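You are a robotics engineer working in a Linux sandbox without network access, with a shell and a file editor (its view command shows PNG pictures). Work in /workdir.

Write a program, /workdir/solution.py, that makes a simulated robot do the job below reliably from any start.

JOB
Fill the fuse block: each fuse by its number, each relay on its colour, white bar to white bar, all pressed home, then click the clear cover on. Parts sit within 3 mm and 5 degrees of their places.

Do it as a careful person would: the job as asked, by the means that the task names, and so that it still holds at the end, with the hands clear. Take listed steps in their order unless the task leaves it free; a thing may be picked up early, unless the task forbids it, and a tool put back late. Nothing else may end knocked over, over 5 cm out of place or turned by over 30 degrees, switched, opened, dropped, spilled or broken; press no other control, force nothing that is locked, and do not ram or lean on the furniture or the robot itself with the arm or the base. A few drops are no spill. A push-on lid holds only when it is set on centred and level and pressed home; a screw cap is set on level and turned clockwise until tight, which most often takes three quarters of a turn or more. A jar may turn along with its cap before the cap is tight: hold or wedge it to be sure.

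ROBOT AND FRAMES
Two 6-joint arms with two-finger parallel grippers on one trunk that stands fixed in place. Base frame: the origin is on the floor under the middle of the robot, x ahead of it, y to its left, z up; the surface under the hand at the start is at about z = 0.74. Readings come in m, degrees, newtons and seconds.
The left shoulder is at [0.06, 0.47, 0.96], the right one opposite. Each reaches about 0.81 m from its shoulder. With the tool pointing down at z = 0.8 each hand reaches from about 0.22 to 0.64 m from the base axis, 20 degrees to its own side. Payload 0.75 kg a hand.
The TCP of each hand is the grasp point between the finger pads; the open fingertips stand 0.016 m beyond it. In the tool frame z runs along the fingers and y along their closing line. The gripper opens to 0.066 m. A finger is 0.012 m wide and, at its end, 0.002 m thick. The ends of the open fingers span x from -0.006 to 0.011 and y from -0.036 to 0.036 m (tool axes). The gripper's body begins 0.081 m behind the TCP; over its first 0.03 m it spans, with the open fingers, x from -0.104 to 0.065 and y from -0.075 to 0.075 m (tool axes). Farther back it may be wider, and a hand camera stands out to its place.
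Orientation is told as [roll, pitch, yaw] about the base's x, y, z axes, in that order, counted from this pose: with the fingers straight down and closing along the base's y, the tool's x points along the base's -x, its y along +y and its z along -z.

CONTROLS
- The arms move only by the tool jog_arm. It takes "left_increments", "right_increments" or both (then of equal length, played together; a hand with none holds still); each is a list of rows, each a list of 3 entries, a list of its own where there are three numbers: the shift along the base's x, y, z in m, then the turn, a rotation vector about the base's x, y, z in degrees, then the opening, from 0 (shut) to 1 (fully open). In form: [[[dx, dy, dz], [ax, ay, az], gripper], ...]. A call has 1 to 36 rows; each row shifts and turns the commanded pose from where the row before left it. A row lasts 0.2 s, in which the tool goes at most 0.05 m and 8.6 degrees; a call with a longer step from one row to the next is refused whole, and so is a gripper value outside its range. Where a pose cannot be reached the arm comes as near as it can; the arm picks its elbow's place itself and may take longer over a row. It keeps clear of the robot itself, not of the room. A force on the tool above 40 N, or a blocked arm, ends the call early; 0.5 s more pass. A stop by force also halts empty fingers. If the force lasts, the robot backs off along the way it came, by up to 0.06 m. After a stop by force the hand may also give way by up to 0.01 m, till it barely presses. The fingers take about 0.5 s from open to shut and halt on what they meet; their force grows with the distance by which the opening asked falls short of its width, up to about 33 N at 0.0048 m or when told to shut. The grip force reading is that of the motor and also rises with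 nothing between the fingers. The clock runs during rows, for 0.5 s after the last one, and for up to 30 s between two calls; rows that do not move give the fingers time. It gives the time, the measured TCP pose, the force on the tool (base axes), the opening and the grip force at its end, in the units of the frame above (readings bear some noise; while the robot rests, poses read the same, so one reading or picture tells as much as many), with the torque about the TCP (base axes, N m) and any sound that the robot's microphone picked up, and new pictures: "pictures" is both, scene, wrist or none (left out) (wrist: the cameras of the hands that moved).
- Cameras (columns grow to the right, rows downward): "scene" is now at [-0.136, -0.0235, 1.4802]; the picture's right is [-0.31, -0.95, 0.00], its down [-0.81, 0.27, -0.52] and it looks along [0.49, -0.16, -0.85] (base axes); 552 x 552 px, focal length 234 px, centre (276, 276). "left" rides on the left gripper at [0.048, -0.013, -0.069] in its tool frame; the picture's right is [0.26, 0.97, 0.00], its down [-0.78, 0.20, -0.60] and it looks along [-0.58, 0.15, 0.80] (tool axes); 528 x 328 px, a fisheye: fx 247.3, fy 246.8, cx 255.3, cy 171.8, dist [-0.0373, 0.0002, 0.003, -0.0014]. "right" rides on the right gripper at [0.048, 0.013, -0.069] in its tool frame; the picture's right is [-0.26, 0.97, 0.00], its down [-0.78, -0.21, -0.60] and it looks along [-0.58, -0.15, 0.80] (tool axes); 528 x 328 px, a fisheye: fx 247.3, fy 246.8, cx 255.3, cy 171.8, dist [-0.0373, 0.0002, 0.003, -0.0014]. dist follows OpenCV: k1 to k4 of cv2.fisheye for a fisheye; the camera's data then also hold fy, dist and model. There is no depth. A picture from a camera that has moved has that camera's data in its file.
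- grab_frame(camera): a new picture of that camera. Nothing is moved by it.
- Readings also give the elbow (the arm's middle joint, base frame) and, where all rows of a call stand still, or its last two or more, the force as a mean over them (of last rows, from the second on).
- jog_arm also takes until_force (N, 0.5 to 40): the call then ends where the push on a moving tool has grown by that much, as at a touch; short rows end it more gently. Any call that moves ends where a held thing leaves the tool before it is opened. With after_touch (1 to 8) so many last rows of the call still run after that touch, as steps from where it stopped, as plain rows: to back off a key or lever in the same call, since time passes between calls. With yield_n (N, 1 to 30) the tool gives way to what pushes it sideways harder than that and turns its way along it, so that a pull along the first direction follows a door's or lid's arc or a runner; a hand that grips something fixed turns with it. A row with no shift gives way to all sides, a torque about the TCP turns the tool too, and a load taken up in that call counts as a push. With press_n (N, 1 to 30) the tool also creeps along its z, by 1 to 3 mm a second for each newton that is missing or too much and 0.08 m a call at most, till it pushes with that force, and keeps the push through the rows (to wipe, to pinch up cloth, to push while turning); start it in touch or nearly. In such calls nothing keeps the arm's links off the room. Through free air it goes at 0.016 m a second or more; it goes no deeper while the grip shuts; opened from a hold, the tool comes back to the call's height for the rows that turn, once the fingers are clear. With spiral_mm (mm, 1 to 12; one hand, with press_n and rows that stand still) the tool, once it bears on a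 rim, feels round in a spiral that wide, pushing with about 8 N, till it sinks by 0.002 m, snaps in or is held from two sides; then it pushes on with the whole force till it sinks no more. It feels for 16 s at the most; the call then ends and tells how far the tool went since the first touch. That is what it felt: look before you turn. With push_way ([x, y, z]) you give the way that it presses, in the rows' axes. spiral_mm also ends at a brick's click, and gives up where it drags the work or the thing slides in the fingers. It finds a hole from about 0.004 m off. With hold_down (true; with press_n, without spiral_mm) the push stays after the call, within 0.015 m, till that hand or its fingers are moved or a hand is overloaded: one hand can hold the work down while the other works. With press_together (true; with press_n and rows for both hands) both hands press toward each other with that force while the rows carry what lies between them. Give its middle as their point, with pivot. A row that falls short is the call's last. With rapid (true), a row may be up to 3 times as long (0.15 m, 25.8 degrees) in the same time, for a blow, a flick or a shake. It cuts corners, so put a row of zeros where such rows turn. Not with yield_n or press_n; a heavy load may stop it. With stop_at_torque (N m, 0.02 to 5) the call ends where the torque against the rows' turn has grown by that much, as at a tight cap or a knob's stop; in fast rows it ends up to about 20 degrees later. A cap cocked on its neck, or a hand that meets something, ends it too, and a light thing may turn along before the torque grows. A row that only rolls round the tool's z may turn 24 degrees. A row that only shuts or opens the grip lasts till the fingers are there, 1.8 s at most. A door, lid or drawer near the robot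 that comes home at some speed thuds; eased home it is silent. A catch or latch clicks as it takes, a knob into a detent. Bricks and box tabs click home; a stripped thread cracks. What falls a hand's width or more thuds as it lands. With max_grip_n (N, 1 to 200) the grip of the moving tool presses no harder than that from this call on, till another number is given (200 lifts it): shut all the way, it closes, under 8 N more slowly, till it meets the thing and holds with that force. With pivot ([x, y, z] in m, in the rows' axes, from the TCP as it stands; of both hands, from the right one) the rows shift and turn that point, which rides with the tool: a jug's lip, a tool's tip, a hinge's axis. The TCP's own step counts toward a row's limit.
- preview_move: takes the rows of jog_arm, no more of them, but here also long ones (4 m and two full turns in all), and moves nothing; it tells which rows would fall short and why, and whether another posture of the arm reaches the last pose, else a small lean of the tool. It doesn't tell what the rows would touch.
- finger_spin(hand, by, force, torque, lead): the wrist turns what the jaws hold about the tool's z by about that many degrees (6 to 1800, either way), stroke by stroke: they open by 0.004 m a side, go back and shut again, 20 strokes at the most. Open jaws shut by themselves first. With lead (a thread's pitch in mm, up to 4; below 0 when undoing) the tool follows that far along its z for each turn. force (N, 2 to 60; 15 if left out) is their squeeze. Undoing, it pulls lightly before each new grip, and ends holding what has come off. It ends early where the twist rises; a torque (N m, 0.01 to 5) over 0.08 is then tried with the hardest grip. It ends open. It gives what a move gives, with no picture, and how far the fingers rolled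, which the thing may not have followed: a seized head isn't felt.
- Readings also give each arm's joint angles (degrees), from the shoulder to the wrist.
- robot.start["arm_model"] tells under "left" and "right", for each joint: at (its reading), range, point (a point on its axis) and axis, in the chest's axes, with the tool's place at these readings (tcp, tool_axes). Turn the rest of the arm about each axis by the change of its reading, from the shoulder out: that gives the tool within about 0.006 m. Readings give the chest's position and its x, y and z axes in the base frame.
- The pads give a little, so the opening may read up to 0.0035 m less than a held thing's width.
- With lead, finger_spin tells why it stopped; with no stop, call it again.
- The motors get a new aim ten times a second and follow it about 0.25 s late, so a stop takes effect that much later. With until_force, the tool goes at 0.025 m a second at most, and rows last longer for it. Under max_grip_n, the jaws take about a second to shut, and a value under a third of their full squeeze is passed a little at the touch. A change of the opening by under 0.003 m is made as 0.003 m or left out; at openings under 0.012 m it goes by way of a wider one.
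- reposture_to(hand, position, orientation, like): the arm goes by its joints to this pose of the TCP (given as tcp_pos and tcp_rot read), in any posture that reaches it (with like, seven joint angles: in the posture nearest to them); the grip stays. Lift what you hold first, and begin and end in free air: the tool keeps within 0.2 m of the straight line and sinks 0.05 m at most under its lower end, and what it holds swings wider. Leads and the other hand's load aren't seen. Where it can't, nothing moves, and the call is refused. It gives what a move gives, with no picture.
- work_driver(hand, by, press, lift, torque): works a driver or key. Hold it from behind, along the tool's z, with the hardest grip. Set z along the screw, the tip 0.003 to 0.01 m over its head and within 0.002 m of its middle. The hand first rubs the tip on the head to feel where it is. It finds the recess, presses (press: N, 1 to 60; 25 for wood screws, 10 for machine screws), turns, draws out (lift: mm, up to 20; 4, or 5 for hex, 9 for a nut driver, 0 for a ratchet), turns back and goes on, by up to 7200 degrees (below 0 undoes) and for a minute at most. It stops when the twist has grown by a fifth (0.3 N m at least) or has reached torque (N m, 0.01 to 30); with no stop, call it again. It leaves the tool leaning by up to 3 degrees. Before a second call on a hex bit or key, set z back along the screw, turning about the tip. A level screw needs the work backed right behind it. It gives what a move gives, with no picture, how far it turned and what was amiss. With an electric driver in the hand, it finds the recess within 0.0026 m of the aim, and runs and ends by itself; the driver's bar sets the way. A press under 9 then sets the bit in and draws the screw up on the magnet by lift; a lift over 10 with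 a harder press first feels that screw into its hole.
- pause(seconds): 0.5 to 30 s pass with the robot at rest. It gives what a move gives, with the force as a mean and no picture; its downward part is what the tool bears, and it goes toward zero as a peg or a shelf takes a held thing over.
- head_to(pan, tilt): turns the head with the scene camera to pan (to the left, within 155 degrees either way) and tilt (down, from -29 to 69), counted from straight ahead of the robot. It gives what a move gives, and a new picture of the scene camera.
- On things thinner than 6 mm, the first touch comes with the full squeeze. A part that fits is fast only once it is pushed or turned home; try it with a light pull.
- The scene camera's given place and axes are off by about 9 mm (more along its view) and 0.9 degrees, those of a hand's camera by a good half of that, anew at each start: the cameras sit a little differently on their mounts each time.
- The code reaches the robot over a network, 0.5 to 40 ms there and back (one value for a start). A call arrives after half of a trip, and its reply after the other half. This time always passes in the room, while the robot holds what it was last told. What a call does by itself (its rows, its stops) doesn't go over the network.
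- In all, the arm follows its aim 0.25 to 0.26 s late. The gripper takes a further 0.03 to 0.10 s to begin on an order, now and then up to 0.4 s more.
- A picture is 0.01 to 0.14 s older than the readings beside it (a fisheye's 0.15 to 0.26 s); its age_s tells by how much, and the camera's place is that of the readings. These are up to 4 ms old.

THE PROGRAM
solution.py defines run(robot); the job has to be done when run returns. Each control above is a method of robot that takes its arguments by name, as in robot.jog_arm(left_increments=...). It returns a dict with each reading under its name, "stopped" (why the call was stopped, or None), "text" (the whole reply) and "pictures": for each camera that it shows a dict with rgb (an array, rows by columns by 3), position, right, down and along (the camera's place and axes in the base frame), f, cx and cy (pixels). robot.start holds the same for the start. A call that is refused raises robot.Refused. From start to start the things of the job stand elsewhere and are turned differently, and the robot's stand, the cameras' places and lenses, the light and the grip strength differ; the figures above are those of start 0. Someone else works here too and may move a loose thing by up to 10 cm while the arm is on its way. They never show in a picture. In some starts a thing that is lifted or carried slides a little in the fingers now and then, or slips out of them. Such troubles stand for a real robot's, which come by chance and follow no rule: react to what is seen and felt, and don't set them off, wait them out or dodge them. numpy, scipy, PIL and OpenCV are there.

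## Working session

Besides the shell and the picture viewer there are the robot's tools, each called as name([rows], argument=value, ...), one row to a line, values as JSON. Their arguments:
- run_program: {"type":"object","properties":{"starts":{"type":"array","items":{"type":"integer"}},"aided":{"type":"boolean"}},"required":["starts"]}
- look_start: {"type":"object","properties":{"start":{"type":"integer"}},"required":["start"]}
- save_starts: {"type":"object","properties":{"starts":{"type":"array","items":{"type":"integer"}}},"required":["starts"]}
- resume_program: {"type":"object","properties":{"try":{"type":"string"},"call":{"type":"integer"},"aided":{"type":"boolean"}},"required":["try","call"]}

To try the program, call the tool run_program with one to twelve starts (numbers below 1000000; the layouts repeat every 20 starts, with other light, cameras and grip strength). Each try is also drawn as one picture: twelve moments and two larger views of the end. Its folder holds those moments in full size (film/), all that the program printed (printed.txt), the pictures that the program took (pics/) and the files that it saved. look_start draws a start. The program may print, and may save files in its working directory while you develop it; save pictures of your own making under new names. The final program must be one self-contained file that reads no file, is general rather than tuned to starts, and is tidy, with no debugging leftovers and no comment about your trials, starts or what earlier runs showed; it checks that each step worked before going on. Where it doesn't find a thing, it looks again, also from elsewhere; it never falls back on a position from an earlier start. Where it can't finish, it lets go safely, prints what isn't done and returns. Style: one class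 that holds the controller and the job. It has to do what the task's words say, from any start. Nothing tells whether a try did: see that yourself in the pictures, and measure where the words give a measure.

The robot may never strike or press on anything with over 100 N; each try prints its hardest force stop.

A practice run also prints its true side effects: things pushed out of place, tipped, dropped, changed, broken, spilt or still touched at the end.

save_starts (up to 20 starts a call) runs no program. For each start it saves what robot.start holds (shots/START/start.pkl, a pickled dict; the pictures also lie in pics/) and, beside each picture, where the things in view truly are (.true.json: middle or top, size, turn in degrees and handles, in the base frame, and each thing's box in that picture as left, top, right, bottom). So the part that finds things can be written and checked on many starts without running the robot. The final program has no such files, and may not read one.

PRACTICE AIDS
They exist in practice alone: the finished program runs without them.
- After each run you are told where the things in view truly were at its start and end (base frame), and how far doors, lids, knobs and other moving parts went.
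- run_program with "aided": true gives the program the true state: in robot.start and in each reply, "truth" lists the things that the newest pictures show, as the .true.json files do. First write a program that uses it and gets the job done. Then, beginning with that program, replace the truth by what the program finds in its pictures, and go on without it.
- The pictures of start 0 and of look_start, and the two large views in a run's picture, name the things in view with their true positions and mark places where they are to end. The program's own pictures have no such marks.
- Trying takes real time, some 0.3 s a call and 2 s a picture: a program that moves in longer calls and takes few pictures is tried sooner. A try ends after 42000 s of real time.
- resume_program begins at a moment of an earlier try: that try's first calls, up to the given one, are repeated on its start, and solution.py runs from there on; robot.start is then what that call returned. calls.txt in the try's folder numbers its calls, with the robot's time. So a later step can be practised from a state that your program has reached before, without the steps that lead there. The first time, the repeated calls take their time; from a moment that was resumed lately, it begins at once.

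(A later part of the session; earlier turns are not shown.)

View /workdir/v/m.png

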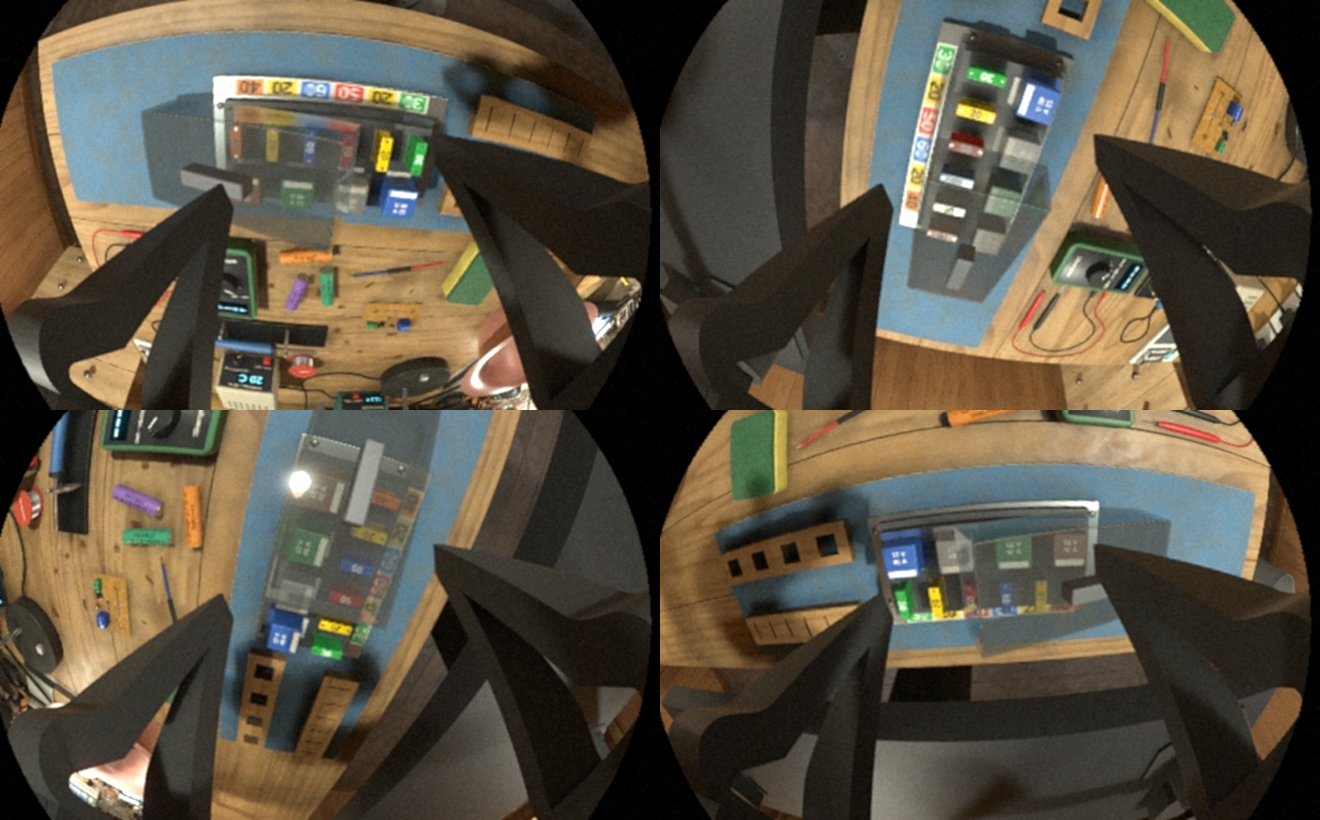

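```bash
cd /workdir && wc -l src/*.py && cat src/1_geometry.py src/2_things.py
```

```text
  219 src/1_geometry.py
   85 src/2_things.py
  243 src/3_vision.py
  242 src/4_parts.py
  375 src/5_control.py
  544 src/6_job.py
    4 src/7_end.py
 1712 total
"""Fills the fuse block with its fuses and relays and clicks the cover on.

The hand cameras first calibrate both arms against the work board and the block. Upright parts are taken from above by
the right hand. Lying parts are taken by the left hand and handed over, after being laid down anew where need be.
The right hand feels each part into its socket, presses it home and looks whether it sits.

Poses are 4 x 4 matrices in metres. A part's frame has its origin in the middle of its body and z away from its pins.
"""
from contextlib import suppress
from types import SimpleNamespace as Record

import cv2
import numpy as np
from scipy import ndimage
from scipy.spatial.transform import Rotation

MM, DEG = 1e-3, np.pi / 180
X, Y, Z = np.eye(3)


# ---------------------------------------------------------------------------------------------------------- geometry

def pose(R=np.eye(3), p=(0, 0, 0)):
    T = np.eye(4)
    T[:3, :3], T[:3, 3] = R, p
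    return T


def shift(p):
    return pose(p=p)


def spin(v):
    return cv2.Rodrigues(np.asarray(v, float))[0]


def rotvec(R):
    return Rotation.from_matrix(R).as_rotvec()


def twist(v):
    return pose(spin(v[3:]), v[:3])


def untwist(T):
    return np.r_[T[:3, 3], rotvec(T[:3, :3])]


def inverse(T):
    return pose(T[:3, :3].T, -T[:3, :3].T @ T[:3, 3])


def carry(T, points):
    return np.asarray(points) @ T[:3, :3].T + T[:3, 3]


def adjoint(T):
    R = T[:3, :3]
    return np.block([[R, np.cross(T[:3, 3], R.T).T], [np.zeros((3, 3)), R]])


def length(v):
    return np.sqrt((v * v).sum(-1))


def unit(v):
    return v / (length(v)[..., None] + 1e-12)


def angle(a, b):
    return np.arccos(np.clip(a @ b, -1, 1))


def squared_up(R):
    u, _, v = np.linalg.svd(R)
    return u @ v


def lattice(*axes):
    return np.stack(np.meshgrid(*axes, indexing='ij'), -1)


def box(low, high, frame=np.eye(4)):
    """A box between two corners, given in millimetres in a frame."""
    low, high = np.array(low) * MM, np.array(high) * MM
    return Record(pose=frame @ shift((low + high) / 2), half=np.abs(high - low) / 2)


def moved(T, boxes):
    return [Record(pose=T @ b.pose, half=b.half) for b in boxes]


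def gap(points, boxes):
    """The distance of each point from the nearest box, below zero inside one."""
    nearest = np.ones(points.shape[:-1])
    for b in boxes:
        out = np.abs(carry(inverse(b.pose), points)) - b.half
        nearest = np.minimum(nearest, length(np.maximum(out, 0)) + np.minimum(out.max(-1), 0))
    return nearest


def behind(points, eye, half):
    """Whether a box about the origin stands between each point and the eye."""
    a, b = (-half - points) / (eye - points + 1e-12), (half - points) / (eye - points + 1e-12)
    return np.maximum(np.minimum(a, b).max(-1), 0) < np.minimum(np.maximum(a, b).min(-1), 1)


def hidden(points, eye, boxes):
    out = np.zeros(points.shape[:-1], bool)
    for b in boxes:
        T = inverse(b.pose)
        out |= behind(carry(T, points), carry(T, eye), b.half - 1.5 * MM)
    return out


def edge_set(rows):
    """Points on edges, each with its direction, the normals of its two faces and the step of colour across it."""
    return Record(**dict(zip(('at', 'along', 'first', 'second', 'step'), map(np.array, zip(*rows)))))


def wire(b, spacing, step=(0, 0, 0)):
    """Rows for edge_set along the twelve edges of a box that is square to its frame."""
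    rows = []
    for along, first, second in ((X, Y, Z), (Y, Z, X), (Z, X, Y)):
        count = max(2, round(2 * b.half @ along / spacing))
        rows += [(b.pose[:3, 3] + b.half * (i * first + j * second + t * along), along, i * first, j * second, step)
                 for i in (-1, 1) for j in (-1, 1) for t in (np.arange(count) + .5) / count * 1.8 - .9]
    return rows


def border(x, y, width, height, spacing, step, sides=(X, -X, Y, -Y), z=0):
    """Rows for edge_set round a flat rectangle, given in millimetres."""
    rows, half = [], np.array([width, height, 0]) / 2
    for out in sides:
        along = np.cross(Z, out)
        count = max(1, int(2 * half @ np.abs(along) / spacing))
        rows += [(([x, y, z] + half * (out + t * along)) * MM, along, out, out, step)
                 for t in (np.arange(count) + .5) / count * 2 - 1]
    return rows


# ---------------------------------------------------------------------------------------------------------- the robot

SIDE = {'right': 1, 'left': -1}
OTHER = {'right': 'left', 'left': 'right'}
JOINT_POINTS = np.array([[0, 0, 0], [0, 0, 0], [.0595, 0, .3], [.0595, 0, .5], [.0595, 0, .6], [.0595, 0, .7]])
JOINT_RANGE = np.array([[-175, -104, 2, -175, -105, -175], [175, 70, 178, 175, 126, 175]]) * DEG
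JOINT_STIFFNESS = np.array([240, 240, 240, 100, 100, 100])  # N m a radian
OPEN = .066
TIP = np.array([3.6, 0, 15.7]) * MM  # the middle between the fingertips, in the tool frame
DOWN = np.diag([-1., 1, -1])  # the tool's axes at roll, pitch and yaw zero
BASE_PLATE = box((-300, -700, 600), (168, 700, 820))


def shoulder(hand):
    return np.array([.0603, -.47 * SIDE[hand], .96])


def chain(hand, q):
    """The tool's pose at joint angles q, and the six joints' screws."""
    T, screws = shift(shoulder(hand)), []
    for axis, point, turn in zip((SIDE[hand] * Z, Y, Y, SIDE[hand] * Z, Y, SIDE[hand] * Z), JOINT_POINTS, q):
        (a, b, c), (x, y, z), R = T[:3, :3] @ axis, carry(T, point), spin(axis * turn)
        screws.append((y * c - z * b, z * a - x * c, x * b - y * a, a, b, c))
        T = T @ pose(R, point - R @ point)
    return T @ shift([.0595, 0, .7998]), np.array(screws).T


def forward(hand, q):
    return chain(hand, q)[0]


def joints(hand, T):
    """The joint angles, elbow up, that put the tool at T; None beyond the arm's length."""
    wrist = T[:3, 3] - .1998 * T[:3, 2] - shoulder(hand)
    span, upper, fore, side = length(wrist), np.hypot(.0595, .3), .3, SIDE[hand]
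    if not .1 < span < upper + fore - .0003:
        return None
    yaw, slope = np.arctan2(wrist[1], wrist[0]), np.arctan2(length(wrist[:2]), wrist[2])
    first = slope - np.arccos((upper ** 2 + span ** 2 - fore ** 2) / (2 * upper * span)) - np.arctan2(.0595, .3)
    second = slope + np.arccos((fore ** 2 + span ** 2 - upper ** 2) / (2 * fore * span))
    M = (spin(Z * yaw) @ spin(Y * second)).T @ T[:3, :3]
    return np.array([side * yaw, first, second - first, side * np.arctan2(M[1, 2], M[0, 2]), angle(M[2], Z),
                     side * np.arctan2(M[2, 1], -M[2, 0])])


def camera_mount(hand):
    s = SIDE[hand]
    axes = [[-.2565 * s, .9666, 0], [-.776, -.206 * s, -.597], [-.5765, -.153 * s, .8027]]
    return pose(squared_up(np.array(axes).T), [.0477, .0128 * s, -.069])


def finger_points(width, depths, across=2):
    """Points on both fingers at some depths from their tips (mm), in the tool frame."""
    return np.array([[[x, side * (width / 2 / MM + y), 15.7 - d] for d in depths for y in (.103 * d, 1.9 + .446 * d)
                      for x in np.linspace(-1.33 - .365 * d, 8.6 + .196 * d, across)] for side in (-1, 1)]) * MM


GRIPPER_BODY = np.vstack([lattice(*(np.linspace(a, b, 4) for a, b in zip(low, high))).reshape(-1, 3) * MM
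                          for low, high in (((-35, -75, -111), (30, 75, -81)), ((35, -35, -100), (68, 35, -64)),
                                            ((-104, -40, -150), (-35, 40, -102)))])


def hand_points(width):
    fingers = finger_points(width, (0, 4, 8, 13, 18, 24, 32, 42, 55, 70), 3)
    return np.vstack([*fingers, GRIPPER_BODY])


def finger_boxes(width):
    return [box((-7, side * width / 2 / MM, -30), (12.5, side * (width / 2 / MM + 7), 17)) for side in (-1, 1)]


def gripping(approach, closing, tip):
    """The tool pose with its fingertips at a point."""
    R = np.c_[np.cross(closing, approach), closing, approach]
    return pose(R, tip - R @ TIP)


# --------------------------------------------------------------------------------------------------------- the things

# The board's frame lies in the middle of its top, x along it away from the racks, y toward the relay rack.
BOARD_LEVEL, BLOCK_HEIGHT, COVER_HEIGHT = .752, .034, .048
TABLE = box((-900, -125, -60), (360, 600, -12))
BOARD = box((-344.2, -98.9, -20), (344.2, 98.9, 0))
RACKS = [box((-328.1, -70.7, -5), (-141.3, -26, 13.5)), box((-333.4, 24.1, -5), (-132.8, 68.2, 13.5))]
BEYOND = box((-900, 150, -20), (400, 600, 105))  # the cluttered bench behind the board, best kept out of
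RACK_PLACES = {'fuse': [(-156.5 - 31 * i, -48.4) for i in range(6)], 'relay': [(-158 - 50 * i, 46) for i in range(4)]}
BLUE_ON_WOOD = np.array([-.75, .1, .65])
BOARD_EDGES = edge_set(border(0, 0, *BOARD.half[:2] * 2 / MM, 6, BLUE_ON_WOOD)
                       + wire(box((-328.1, -70.7, 0), (-141.3, -26, 13.5)), 5 * MM, -BLUE_ON_WOOD)
                       + wire(box((-333.4, 24.1, 0), (-132.8, 68.2, 13.5)), 5 * MM, -BLUE_ON_WOOD))

# The block's frame lies in the middle of its top, x along the rows, y from the fuses toward the relays.
BLOCK = [box((-110, -68, -34), (110, 54, -27)), box((-95, -47, -34), (95, 47, -12)), box((-90, -42, -34), (90, 42, 0))]
SOCKETS = [('fuse', -75 + 30 * i, -19) for i in range(6)] + [('relay', 45 * i - 67.5, 22.7) for i in range(4)]
LABELS, LABEL_LEVEL = [(x, -57.5, 26, 15.5) for kind, x, _ in SOCKETS if kind == 'fuse'], -25.8
MARKS = {'fuse': {'green': (60, 150, 70), 'yellow': (225, 190, 50), 'red': (205, 65, 60), 'blue': (65, 105, 195),
                  'orange': (235, 135, 65)},
         'relay': {'blue': (65, 105, 195), 'grey': (190, 185, 178), 'green': (60, 150, 70), 'brown': (165, 100, 62)}}
BLOCK_GREY, SLOT_BLACK, BAR_WHITE = (105, 103, 100), (25, 23, 22), (235, 235, 220)

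# The cover's frame lies in the middle of its roof.
COVER = [box((-93.5, -45.5, -48), (93.5, 45.5, 0)), box((-30, -7, 0), (30, 7, 16))]
COVER_SEAT = .034  # the roof's height over the block's top
COVER_EDGES = edge_set(wire(COVER[0], 6 * MM) + wire(COVER[1], 4 * MM))

PAINT = {'green': [(46, 118, 44), (56, 116, 64)], 'blue': [(42, 80, 138), (60, 82, 124)], 'yellow': [(205, 162, 34)],
         'red': [(205, 52, 34)], 'orange': [(205, 107, 32)], 'grey': [(212, 196, 172)], 'brown': [(156, 95, 56)],
         'brass': [(118, 79, 30)]}
GROUND = [(150, 106, 61)] * 7 + [(110, 72, 38)] + [(100, 113, 115)] * 4 + [(92, 88, 80)] * 2 + [(60, 52, 42)]


def part_shape(size, pins, pin_width, pin_length):
    """A part's body and its flat pins, each at (x, y) and wide along an axis; in millimetres."""
    half, rows = np.array(size) / 2, []
    for x, y, wide in pins:
        root, side = np.array([x, y, -half[2]]), wide * pin_width / 2
        rows += [((root + s * side - t * pin_length * Z) * MM, Z, s * wide, s * wide, 0)
                 for s in (-1, 1) for t in (.3, .55, .8)]
        rows += [((root + s * side - pin_length * Z) * MM, wide, -Z, -Z, 0) for s in (-.6, .6)]
    body, pin_edges = box(-half, half), edge_set(rows)
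    spread = np.abs(pin_edges.at).max(0) / MM + [.5, .5, 0]
    return Record(half=body.half, pins=pins, pin_width=pin_width, pin_length=pin_length * MM, pin_edges=pin_edges,
                  boxes=[body, box(-spread, [*spread[:2], -half[2]])], outline=edge_set(wire(body, 7 * MM)),
                  edges=edge_set(wire(body, 4.5 * MM)), points=np.vstack([CORNERS * body.half, pin_edges.at]))


SHAPE = {'fuse': part_shape((8.4, 29, 21.4), [(0, 8.12, Y), (0, -8.12, Y)], 8, 12.7),
         'relay': part_shape((27.8, 27.8, 25), [(0, 8.33, X), (8.6, 0, Y), (-8.6, 0, Y), (0, -7.89, Y)], 6.3, 12)}
QUARTER_TURNS = np.array([pose(spin(Z * turn * DEG)) for turn in range(0, 360, 90)])


def socket_marks(kind, x, y):
    """The coloured stripes or frame round a socket, as rectangles with the sides that show."""
    if kind == 'fuse':
        return [(x + s * 5.8, y, 2.36, 30.2, (X, -X, Y, -Y)) for s in (-1, 1)]
    return [(x + s * 17, y, 5.3, 29, (X, -X, -Y)) for s in (-1, 1)] + [(x, y + 17.1, 28.7, 4.9, (-Y,))]


def block_pattern(colours):
    """The rectangles on the block's top with their colours; marks whose colour is None are left out."""
    out = []
    for (kind, x, y), colour in zip(SOCKETS, colours):
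        for dx, dy, wide in SHAPE[kind].pins:
            size = 2.3 + np.abs(wide[:2]) * (SHAPE[kind].pin_width - .6)
            out.append((x + dx, y + dy, *size, (X, -X, Y, -Y), SLOT_BLACK))
        if kind == 'relay':
            out.append((x, y - 16.7, 23.6, 5, (X, -X, Y, -Y), BAR_WHITE))
        if colour is not None:
            out += [(*mark, colour) for mark in socket_marks(kind, x, y)]
    return out


def block_edges(colours):
    """The edges on the block's top, and those of the fuses' numbered labels on its foot."""
    rows = [row for *place, sides, colour in block_pattern(colours)
            for row in border(*place, 3.5, np.log(np.add(colour, 15) / np.add(BLOCK_GREY, 15)), sides)]
    for label, colour in zip(LABELS, colours):
        if colour is not None:
            rows += border(*label, 3.5, np.log(np.add(colour, 15) / np.add(BAR_WHITE, 15)), z=LABEL_LEVEL)
    return edge_set(rows)
```

```bash
cd /workdir && cat src/5_control.py
```

```text
# ------------------------------------------------------------------------------------------------------------- the job

SAFE_LEVEL = .835  # nothing on or near the board reaches this high
HOVER = .05  # how far before a grasp the hand lines up
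LAST_LOOK = shift([-.012, 0, -.055])  # where it stops to look before that
DRAG_WIDTH = .007
PARKED = {'left': pose(spin(Z * -30 * DEG) @ DOWN, (.29, .36, .97)),
          'right': pose(spin(Z * 15 * DEG) @ DOWN, (.31, -.40, .97))}
# A part is handed over with its top turned up and toward the right arm, and its x toward the left hand's fingertips.
ACROSS = unit(np.array([.12, 1, 0]))
MEETING = pose(np.c_[-unit(Z + ACROSS), np.cross(ACROSS, Z), unit(Z - ACROSS)], (.33, 0, .87))
FROM_THE_TOP = gripping(-Z, -X, np.zeros(3))
SHOWING = {hand: gripping(unit(s * ACROSS - Z), unit(ACROSS + s * Z), MEETING[:3, 3]) for hand, s in SIDE.items()}
MOST_STEPS, MOST_SETBACKS = 150, 8
ARM_SPREAD = np.r_[np.array([1, 1.5, 1.5, 2, 2.5, 2.5]) * DEG, [4 * MM] * 3, [.6 * DEG] * 3]
VIEW_SPREAD = np.diag(np.r_[[.35 * MM] * 3, [.12 * DEG] * 3] ** 2)

# Looks as (x, y on the board in mm, side of the camera round the board's z, slant, distance), in degrees and mm.
SURVEY = {'right': [(0, 0, -90, 20, 230), (-20, 10, -10, 35, 190), (0, 10, 70, 20, 210), (170, 0, -130, 25, 240),
                    (-160, -20, -90, 25, 210), (-150, 90, -30, 35, 210), (-130, 110, 50, 25, 210)],
          'left': [(-170, 0, -90, 20, 230), (-200, 80, -150, 35, 210), (-270, -30, 150, 25, 210),
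                   (-290, 60, -90, 25, 220), (-340, 70, 170, 35, 210), (-390, -30, -60, 15, 220),
                   (-400, 70, -100, 30, 220), (-390, 10, 70, 30, 210)]}
BLOCK_LOOKS = [(0, 0, -90, 25, 200), (-30, 0, 0, 40, 180), (0, 10, 80, 30, 200), (30, 0, -160, 35, 180)]
COVER_LOOKS = [(0, 0, side, 25, 250) for side in (-90, -170, 10, 80)]
WIDE_SURVEY = {'right': [(x, y, side, 25, 240) for x in (-200, -70, 70, 220) for y, side in ((-60, 0), (170, -80))],
               'left': [(x, y, side, 25, 240) for x in (-560, -470, -340, -220) for y, side in ((-50, 180), (150, -90))]}


class FuseBlockJob:
    """Drives the two arms and does the job. A step that fails raises RuntimeError with the reason."""

    def __init__(self, robot):
        self.robot, self.reply = robot, robot.start
        self.aim = {hand: self.told(hand) for hand in SIDE}
        self.grip = {hand: 1. for hand in SIDE}
        self.bias = {hand: np.zeros(6) for hand in SIDE}  # learnt part of the gap between the joints' aims and angles
        self.offset = {hand: np.zeros(6) for hand in SIDE}  # true joint angles less their readings
        self.mount = {hand: camera_mount(hand) for hand in SIDE}
        self.place = {'board': None, 'block': None}
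        self.doubt = np.diag(np.r_[ARM_SPREAD, ARM_SPREAD, np.ones(12)] ** 2)  # of offsets, mounts and places
        self.edges = {'board': BOARD_EDGES, 'block': block_edges([None] * len(SOCKETS))}
        self.parts = []
        self.held = {hand: None for hand in SIDE}
        self.surveyed = self.covered = False
        self.setbacks = 0

    # ------------------------------------------------------------------------------------------------------- the arms

    def told(self, hand):
        turn = Rotation.from_euler('xyz', self.reply[hand + '_tcp_rot'], degrees=True).as_matrix()
        return pose(turn @ DOWN, self.reply[hand + '_tcp_pos'])

    def solve(self, hand, T):
        """The joint angles for a pose, or for the nearest one toward the shoulder."""
        inward = unit((shoulder(hand) - T[:3, 3] + .2 * T[:3, 2]))
        for back in np.arange(0, .05, .001):
            q = joints(hand, shift(inward * back) @ T)
            if q is not None:
                return q
        raise RuntimeError(f'the {hand} arm does not reach there')

    def leeway(self, hand, T, points):
        """How far the joints stay from their ends at a tool pose; below zero if some points meet the robot's base."""
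        q = joints(hand, T)
        if q is None:
            return -1
        both = np.array([q, q - self.offset[hand]])
        if min(gap(carry(at, points), [BASE_PLATE]).min() for at in (T, forward(hand, both[1]))) < .012:
            return -1
        return min((both - JOINT_RANGE[0]).min(), (JOINT_RANGE[1] - both).min(), (q[2] - 25 * DEG) / 2)

    def angles(self, hand):
        return self.solve(hand, self.told(hand))

    def tool(self, hand):
        return forward(hand, self.angles(hand) + self.offset[hand])

    def width(self, hand):
        return self.reply[hand + '_grip_width']

    def reposture(self, hand, T):
        """Goes to a pose in free air, which also makes the arm's aim known."""
        turn = Rotation.from_matrix(T[:3, :3] @ DOWN).as_euler('xyz', degrees=True)
        self.reply = self.robot.reposture_to(hand=hand, position=T[:3, 3].tolist(), orientation=turn.tolist())
        self.aim[hand] = self.told(hand) if self.reply['stopped'] else T

    def send(self, hand, aims, still=0, pictures='none'):
        """Plays the rows that lead through some aims; gives the reason of a stop, or None."""
        rows = []
        for T in aims:
            step, turn = T[:3, 3] - self.aim[hand][:3, 3], rotvec(T[:3, :3] @ self.aim[hand][:3, :3].T) / DEG
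            count = int(max(length(step) / .049, length(turn) / 8.5)) + 1
            rows += [[(step / count).tolist(), (turn / count).tolist(), self.grip[hand]]] * count
            self.aim[hand] = T
        rows += [[[0, 0, 0], [0, 0, 0], self.grip[hand]]] * still
        for k in range(0, len(rows), 36):
            self.reply = self.robot.jog_arm(**{hand + '_increments': rows[k:k + 36]}, pictures=pictures)
            if 'out of reach' in self.reply['text']:
                self.aim[hand] = self.told(hand)
                raise RuntimeError(f'the {hand} arm does not reach there')
            if self.reply['stopped']:
                self.aim[hand] = self.told(hand)
                return self.reply['stopped']
        return None

    def lead(self, hand, q, way):
        """The aim that brings the joints to q against gravity and their friction, when they move this way."""
        T, screws = chain(hand, q)
        lever = (screws[:3] + np.cross(screws[3:].T, T[:3, 3] - .1 * T[:3, 2]).T)[2]
        sag = np.array([.05, 2.55 * lever[1], 1.85 * lever[2], 0, .05, 0])
        friction = np.array([.27, 1.6 * abs(lever[1]), .45, .15, .13, .22])
        return forward(hand, q + self.bias[hand] + (sag + friction * np.clip(way, -1, 1)) * DEG)

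    def learn(self, hand, goal, moved_joints):
        self.bias[hand] += .4 * moved_joints * np.clip(goal - self.angles(hand), -.6 * DEG, .6 * DEG)

    def through(self, hand, poses):
        """Sends the tool through true poses; gives the reason of a stop, or None."""
        path = [self.angles(hand)] + [self.solve(hand, T) - self.offset[hand] for T in poses]
        ways = [(q - path[max(k - 5, 0)]) / (.1 * DEG) for k, q in enumerate(path)]
        stop = self.send(hand, [self.lead(hand, q, way) for q, way in zip(path[1:], ways[1:])])
        self.learn(hand, path[-1], (np.abs(ways[-1]) > 1) & (not stop))
        return stop

    def glide(self, hand, T, step=.01):
        """Moves the tool along a straight line."""
        start = self.tool(hand)
        way, turn = T[:3, 3] - start[:3, 3], rotvec(T[:3, :3] @ start[:3, :3].T)
        count = int(max(length(way) / step, length(turn) / (6 * DEG))) + 1
        self.through(hand, [pose(spin(turn * t) @ start[:3, :3], start[:3, 3] + way * t)
                            for t in np.arange(1, count + 1) / count])

    def feed(self, hand, T, way):
        """Moves the tool to a pose in short steps along a way, till something stops it; gives how much is left."""
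        def left():
            return (T[:3, 3] - self.tool(hand)[:3, 3]) @ way

        for back in np.linspace(left(), 0, int(abs(left()) / (4.5 * MM)) + 2)[1:]:
            for _ in range(2):
                self.glide(hand, shift(-back * way) @ T)
                if left() < back + (3 if back else 1.5) * MM:
                    break
            else:
                break
        return left()

    def bulk(self, hand):
        """Points on the hand and on what it holds, in the tool frame."""
        held, points = self.held[hand], hand_points(OPEN * self.grip[hand])
        return np.vstack([points, carry(held.hold, held.points)]) if held else points

    def lift_to_safety(self, hand, T):
        """The pose above T at which the hand and what it holds clear everything."""
        return shift(Z * max(0, SAFE_LEVEL - carry(T, self.bulk(hand))[:, 2].min())) @ T

    def travel(self, hand, T):
        """Moves the tool up, over everything and down to a pose."""
        start, end = self.lift_to_safety(hand, self.tool(hand)), self.lift_to_safety(hand, T)
        first, last = self.solve(hand, start), self.solve(hand, end)
        count = int(max(np.abs(last - first).max() / (7.5 * DEG), length(end[:3, 3] - start[:3, 3]) / .035)) + 1
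        path = [start]
        for t in np.arange(1, count + 1) / count:
            over = forward(hand, first + (last - first) * t)
            over[2, 3] = start[2, 3] + (end[2, 3] - start[2, 3]) * t
            path.append(self.lift_to_safety(hand, over))
        if end[2, 3] > T[2, 3] + .005:
            path += [end] + [shift(Z * (end[2, 3] - T[2, 3]) * t) @ T for t in (.6, .25, 0)]
        stop = self.through(hand, path + [T])
        if stop or length(self.tool(hand)[:3, 3] - T[:3, 3]) > .025:
            raise RuntimeError(f'the {hand} arm did not get through: {stop}')

    def settle(self, hand, T, within):
        """Works the joints through their friction till the tool stands at a pose."""
        goal = self.solve(hand, T) - self.offset[hand]
        for _ in range(5):
            off = untwist(inverse(T) @ self.tool(hand))
            if length(off[:3] * [1, 1, .5]) < within and length(off[3:]) < DEG:
                return
            wrong = goal - self.angles(hand)
            moving = np.abs(wrong) > np.array([.07, .07, .07, .2, .15, .3]) * DEG
            aim = np.where(moving, self.solve(hand, self.lead(hand, goal, np.sign(wrong))),
                           self.solve(hand, self.aim[hand]))
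            stop = self.send(hand, [forward(hand, aim)])
            if stop:
                raise RuntimeError(f'the {hand} arm was stopped: {stop}')
            self.learn(hand, goal, moving)

    def fingers(self, hand, width):
        self.grip[hand] = min(1., width / OPEN)
        self.send(hand, [], still=1)

    def park(self, hand):
        if length(self.tool(hand)[:3, 3] - PARKED[hand][:3, 3]) > .04:
            self.travel(hand, PARKED[hand])

    # --------------------------------------------------------------------------------------------------------- seeing

    def look(self, hand):
        """A view from a hand's camera, taken at rest."""
        for _ in range(4):
            before = self.told(hand)
            self.send(hand, [], still=1, pictures='wrist')
            change = untwist(inverse(before) @ self.told(hand))
            if length(change[:3]) < 1.5 * MM and length(change[3:]) < .5 * DEG:
                break
        view = make_view(self.reply['pictures'][hand], hand, self.width(hand))
        view.q = self.angles(hand) if view.q is None else view.q
        self.update_eye(view)
        return view

    def update_eye(self, view):
        view.eye = forward(view.hand, view.q + self.offset[view.hand]) @ self.mount[view.hand]
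        mask_fingers(view, self.mount[view.hand])

    def floor(self):
        return moved(self.place['board'], [TABLE, BOARD])

    def solids(self, without=None):
        """The boxes of all that stands on the table."""
        boxes = moved(self.place['board'], RACKS)
        if self.place['block'] is not None:
            boxes += moved(self.place['block'], BLOCK)
        for part in self.parts:
            if part is not without and part.seated:
                boxes += moved(self.socket(part), SHAPE[part.kind].boxes[:1])
            elif part is not without and part.pose is not None:
                boxes += moved(part.pose, SHAPE[part.kind].boxes)
        return boxes

    def socket(self, part):
        _, x, y = SOCKETS[part.number]
        return self.place['block'] @ shift([x * MM, y * MM, SHAPE[part.kind].half[2] + .2 * MM])

    def viewpoint(self, hand, target, side, slant, distance):
        """The tool pose that shows a target above the fingertips from one side; None if the arm cannot go there."""
        R = spin(Z * (side - 180) * DEG) @ spin(Y * (28 - slant) * DEG) @ DOWN
        lens = self.mount[hand][:3, 3]
        T = pose(R, target - R @ (lens + unit(TIP - lens) * distance))
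        points = carry(T, self.bulk(hand))
        free = points[:, 2].min() > .795 and gap(points, self.solids() + [BASE_PLATE]).min() > .018 \
            and gap(points, moved(self.place['board'], [BEYOND])).min() > 0
        return T if free and self.leeway(hand, T, self.bulk(hand)) > 6 * DEG else None

    def sweep(self, looks, about=np.zeros(3)):
        """Takes each of the looks, or the nearest that the arm can take, at places counted from a point on the board.

        After each setback they are taken from a somewhat different side.
        """
        views, board = [], self.place['board']
        yaw = np.arctan2(board[1, 0], board[0, 0]) / DEG + (0, 20, -20)[self.setbacks % 3]
        changes = sorted(((turn, lean, back) for turn in range(-75, 76, 15) for lean in (-10, 0, 10, 20, 30)
                          for back in (0, 30, 60)), key=lambda c: abs(c[0]) / 15 + abs(c[1]) / 7 + c[2] / 25)
        for hand, rows in looks.items():
            self.park(OTHER[hand])
            self.grip[hand] = 0. if self.held[hand] else 1.
            for x, y, side, slant, distance in rows:
                target = carry(board, about + [x * MM, y * MM, .01])
                poses = (self.viewpoint(hand, target, yaw + side + turn, slant + lean, (distance + back) * MM)
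                         for turn, lean, back in changes)
                T = next((T for T in poses if T is not None), None)
                if T is not None and self.attempt(self.travel, hand, T):
                    views.append(self.look(hand))
        return views

    def loosen(self, name, sideways, upward, yaw):
        """Allows that the board or the block has moved by so many millimetres and degrees."""
        k = 24 + 6 * list(self.place).index(name)
        self.doubt[k:k + 6, k:k + 6] += np.diag(np.r_[np.array([sideways, sideways, upward]) * MM, 0, 0, yaw * DEG] ** 2)

    def guess(self, name, T, sideways, yaw):
        """Starts the place of the board or the block anew."""
        k = 24 + 6 * list(self.place).index(name)
        self.place[name], self.doubt[k:k + 6], self.doubt[:, k:k + 6] = T, 0, 0
        self.doubt[k + 3, k + 3] = self.doubt[k + 4, k + 4] = (.05 * DEG) ** 2
        self.loosen(name, sideways, .2, yaw)

    def calibrate(self, views, names, reaches, keep=True):
        """Fits the arms' offsets, the cameras' mounts and the things' places to the edges in some views.

        Gives for each thing the share of its edges in sight that were found.
        """
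        prior, total = np.linalg.inv(self.doubt), np.zeros(36)
        screens = [BASE_PLATE] + self.solids()[len(RACKS):]
        for reach in reaches:
            H, b, tally = prior.copy(), -prior @ total, {name: np.array([0, 30]) for name in names}
            for view, name in ((view, name) for view in views for name in names):
                back = inverse(self.place[name])
                if name == 'block' and length(carry(back, view.eye[:3, 3])) > .3:
                    continue
                holding = self.held[view.hand]
                boxes = moved(view.eye @ inverse(self.mount[view.hand]) @ holding.hold, holding.boxes) if holding else []
                moves, offset, count = trace(view, self.place[name], self.edges[name], reach, screens + boxes,
                                             name == 'board')
                tally[name] += (np.abs(offset) < 1.2).sum(), count
                if len(offset) < 15:
                    continue
                weight = 1 / (1 + (offset / (.35 * reach)) ** 2) ** 2 / (.5 * reach) ** 2
                firm, from_camera = moves.T @ (moves * weight[:, None]), adjoint(back @ view.eye)
                soft = np.linalg.inv(np.eye(6) + firm @ from_camera @ VIEW_SPREAD @ from_camera.T)
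                A, k, j = np.zeros((6, 36)), 12 * list(SIDE).index(view.hand), 24 + 6 * list(self.place).index(name)
                A[:, k:k + 6] = -adjoint(back) @ chain(view.hand, view.q + self.offset[view.hand])[1]
                A[:, k + 6:k + 12], A[:, j:j + 6] = -from_camera, np.eye(6)
                H, b = H + A.T @ soft @ firm @ A, b + A.T @ soft @ moves.T @ (weight * offset)
            step = np.linalg.solve(H, b)
            total += step
            for hand, change in zip(SIDE, step[:24].reshape(2, 12)):
                self.offset[hand], self.mount[hand] = self.offset[hand] + change[:6], self.mount[hand] @ twist(change[6:])
            for name, change in zip(self.place, step[24:].reshape(2, 6)):
                if self.place[name] is not None:
                    self.place[name] = self.place[name] @ twist(change)
            for view in views:
                self.update_eye(view)
        if keep:
            self.doubt = np.linalg.inv(H)
        return {name: found / count for name, (found, count) in tally.items()}

    def survey(self):
        """Finds the board, the block and the parts, and calibrates the arms on the way."""
        for hand in SIDE:
            self.park(hand)
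        scene = make_view(self.robot.head_to(pan=-15, tilt=55)['pictures']['scene'])
        before = inverse(self.place['board']) @ self.place['block'] if self.parts else None
        self.place['board'] = scan_board([scene], pose(spin(Z * -90 * DEG), (.35, -.15, BOARD_LEVEL)), range(-30, 31, 2))
        views = self.sweep(SURVEY)
        self.guess('board', scan_board(views, self.place['board'], range(-4, 5)), 20, 3)
        if self.calibrate(views, ['board'], (26, 22, 18, 14, 10, 7, 5, 4, 3), keep=False)['board'] < .3:
            raise RuntimeError('the work board is not found')
        above = self.place['board'] @ shift(Z * BLOCK_HEIGHT)
        near = [view for view in views if view.hand == 'right' and length(view.eye[:3, 3] - above[:3, 3]) < .35]
        for T in ([] if before is None else [self.place['board'] @ before]) + [None]:
            self.guess('block', scan_block(near, above, .26) if T is None else T, 3, 2)
            if self.calibrate(views, ['board', 'block'], (5, 4, 3), keep=False)['block'] > .45:
                break
        if not self.parts:
            colours = read_colours(near, self.place['block'])
            self.edges['block'] = block_edges([MARKS[kind][colour] for (kind, _, _), colour in zip(SOCKETS, colours)])
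            self.parts = [Record(number=k, kind=SOCKETS[k][0], colour=colour, name=f'{colour} {SOCKETS[k][0]}',
                                 pose=None, lead=0, seated=False, checked=False, decoys=[], failed=[])
                          for k, colour in enumerate(colours)]
        if self.calibrate(views, ['board', 'block'], (3, 2, 2))['block'] < .25:
            raise RuntimeError('the fuse block is not found')
        loose = [part for part in self.parts[::-1]
                 if not part.seated and not any(held and held.part is part for held in self.held.values())]
        self.find_parts(views, loose)
        missing = [part for part in loose if part.pose is None]
        if missing:
            self.find_parts(views + self.sweep(WIDE_SURVEY), missing)
        self.surveyed = True

    def find_parts(self, views, missing, around=None):
        """Looks in some views for parts: all over the bench, or round one point."""
        levels = [-5, 4, 14, 24, 33, 44]
        grid = lattice(np.arange(-620, 340, 4), np.arange(-125, 250, 4), levels) * MM
        if around is not None:
            grid = lattice(*[np.arange(-132, 133, 4)] * 2, levels) * MM
            grid += carry(inverse(self.place['board']), around) * [1, 1, 0]
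        spots = painted_spots(views, carry(self.place['board'], grid), {part.colour for part in missing})
        for part in missing:
            part.pose = None
        for part in missing:
            solids, best, tried = self.solids(part), .55, 0
            for point in sorted(spots[part.colour], key=lambda p: around is not None and length(p - around) > .02):
                chosen = best_views(views, point, 6)
                if len(chosen) < 2 or gap(point, solids[len(RACKS):]) < 1 * MM:
                    continue
                T, score, lead = fit_part(chosen, part, point, self.place['board'], solids)
                score -= .3 * any(length(T[:3, 3] - p) < .015 for p in part.decoys)
                if score > best and gap(T[:3, 3], solids) > 2 * MM:
                    best, part.pose, part.lead = score, T, lead
                tried += 1
                if tried == 8 or best > .8:
                    break
```

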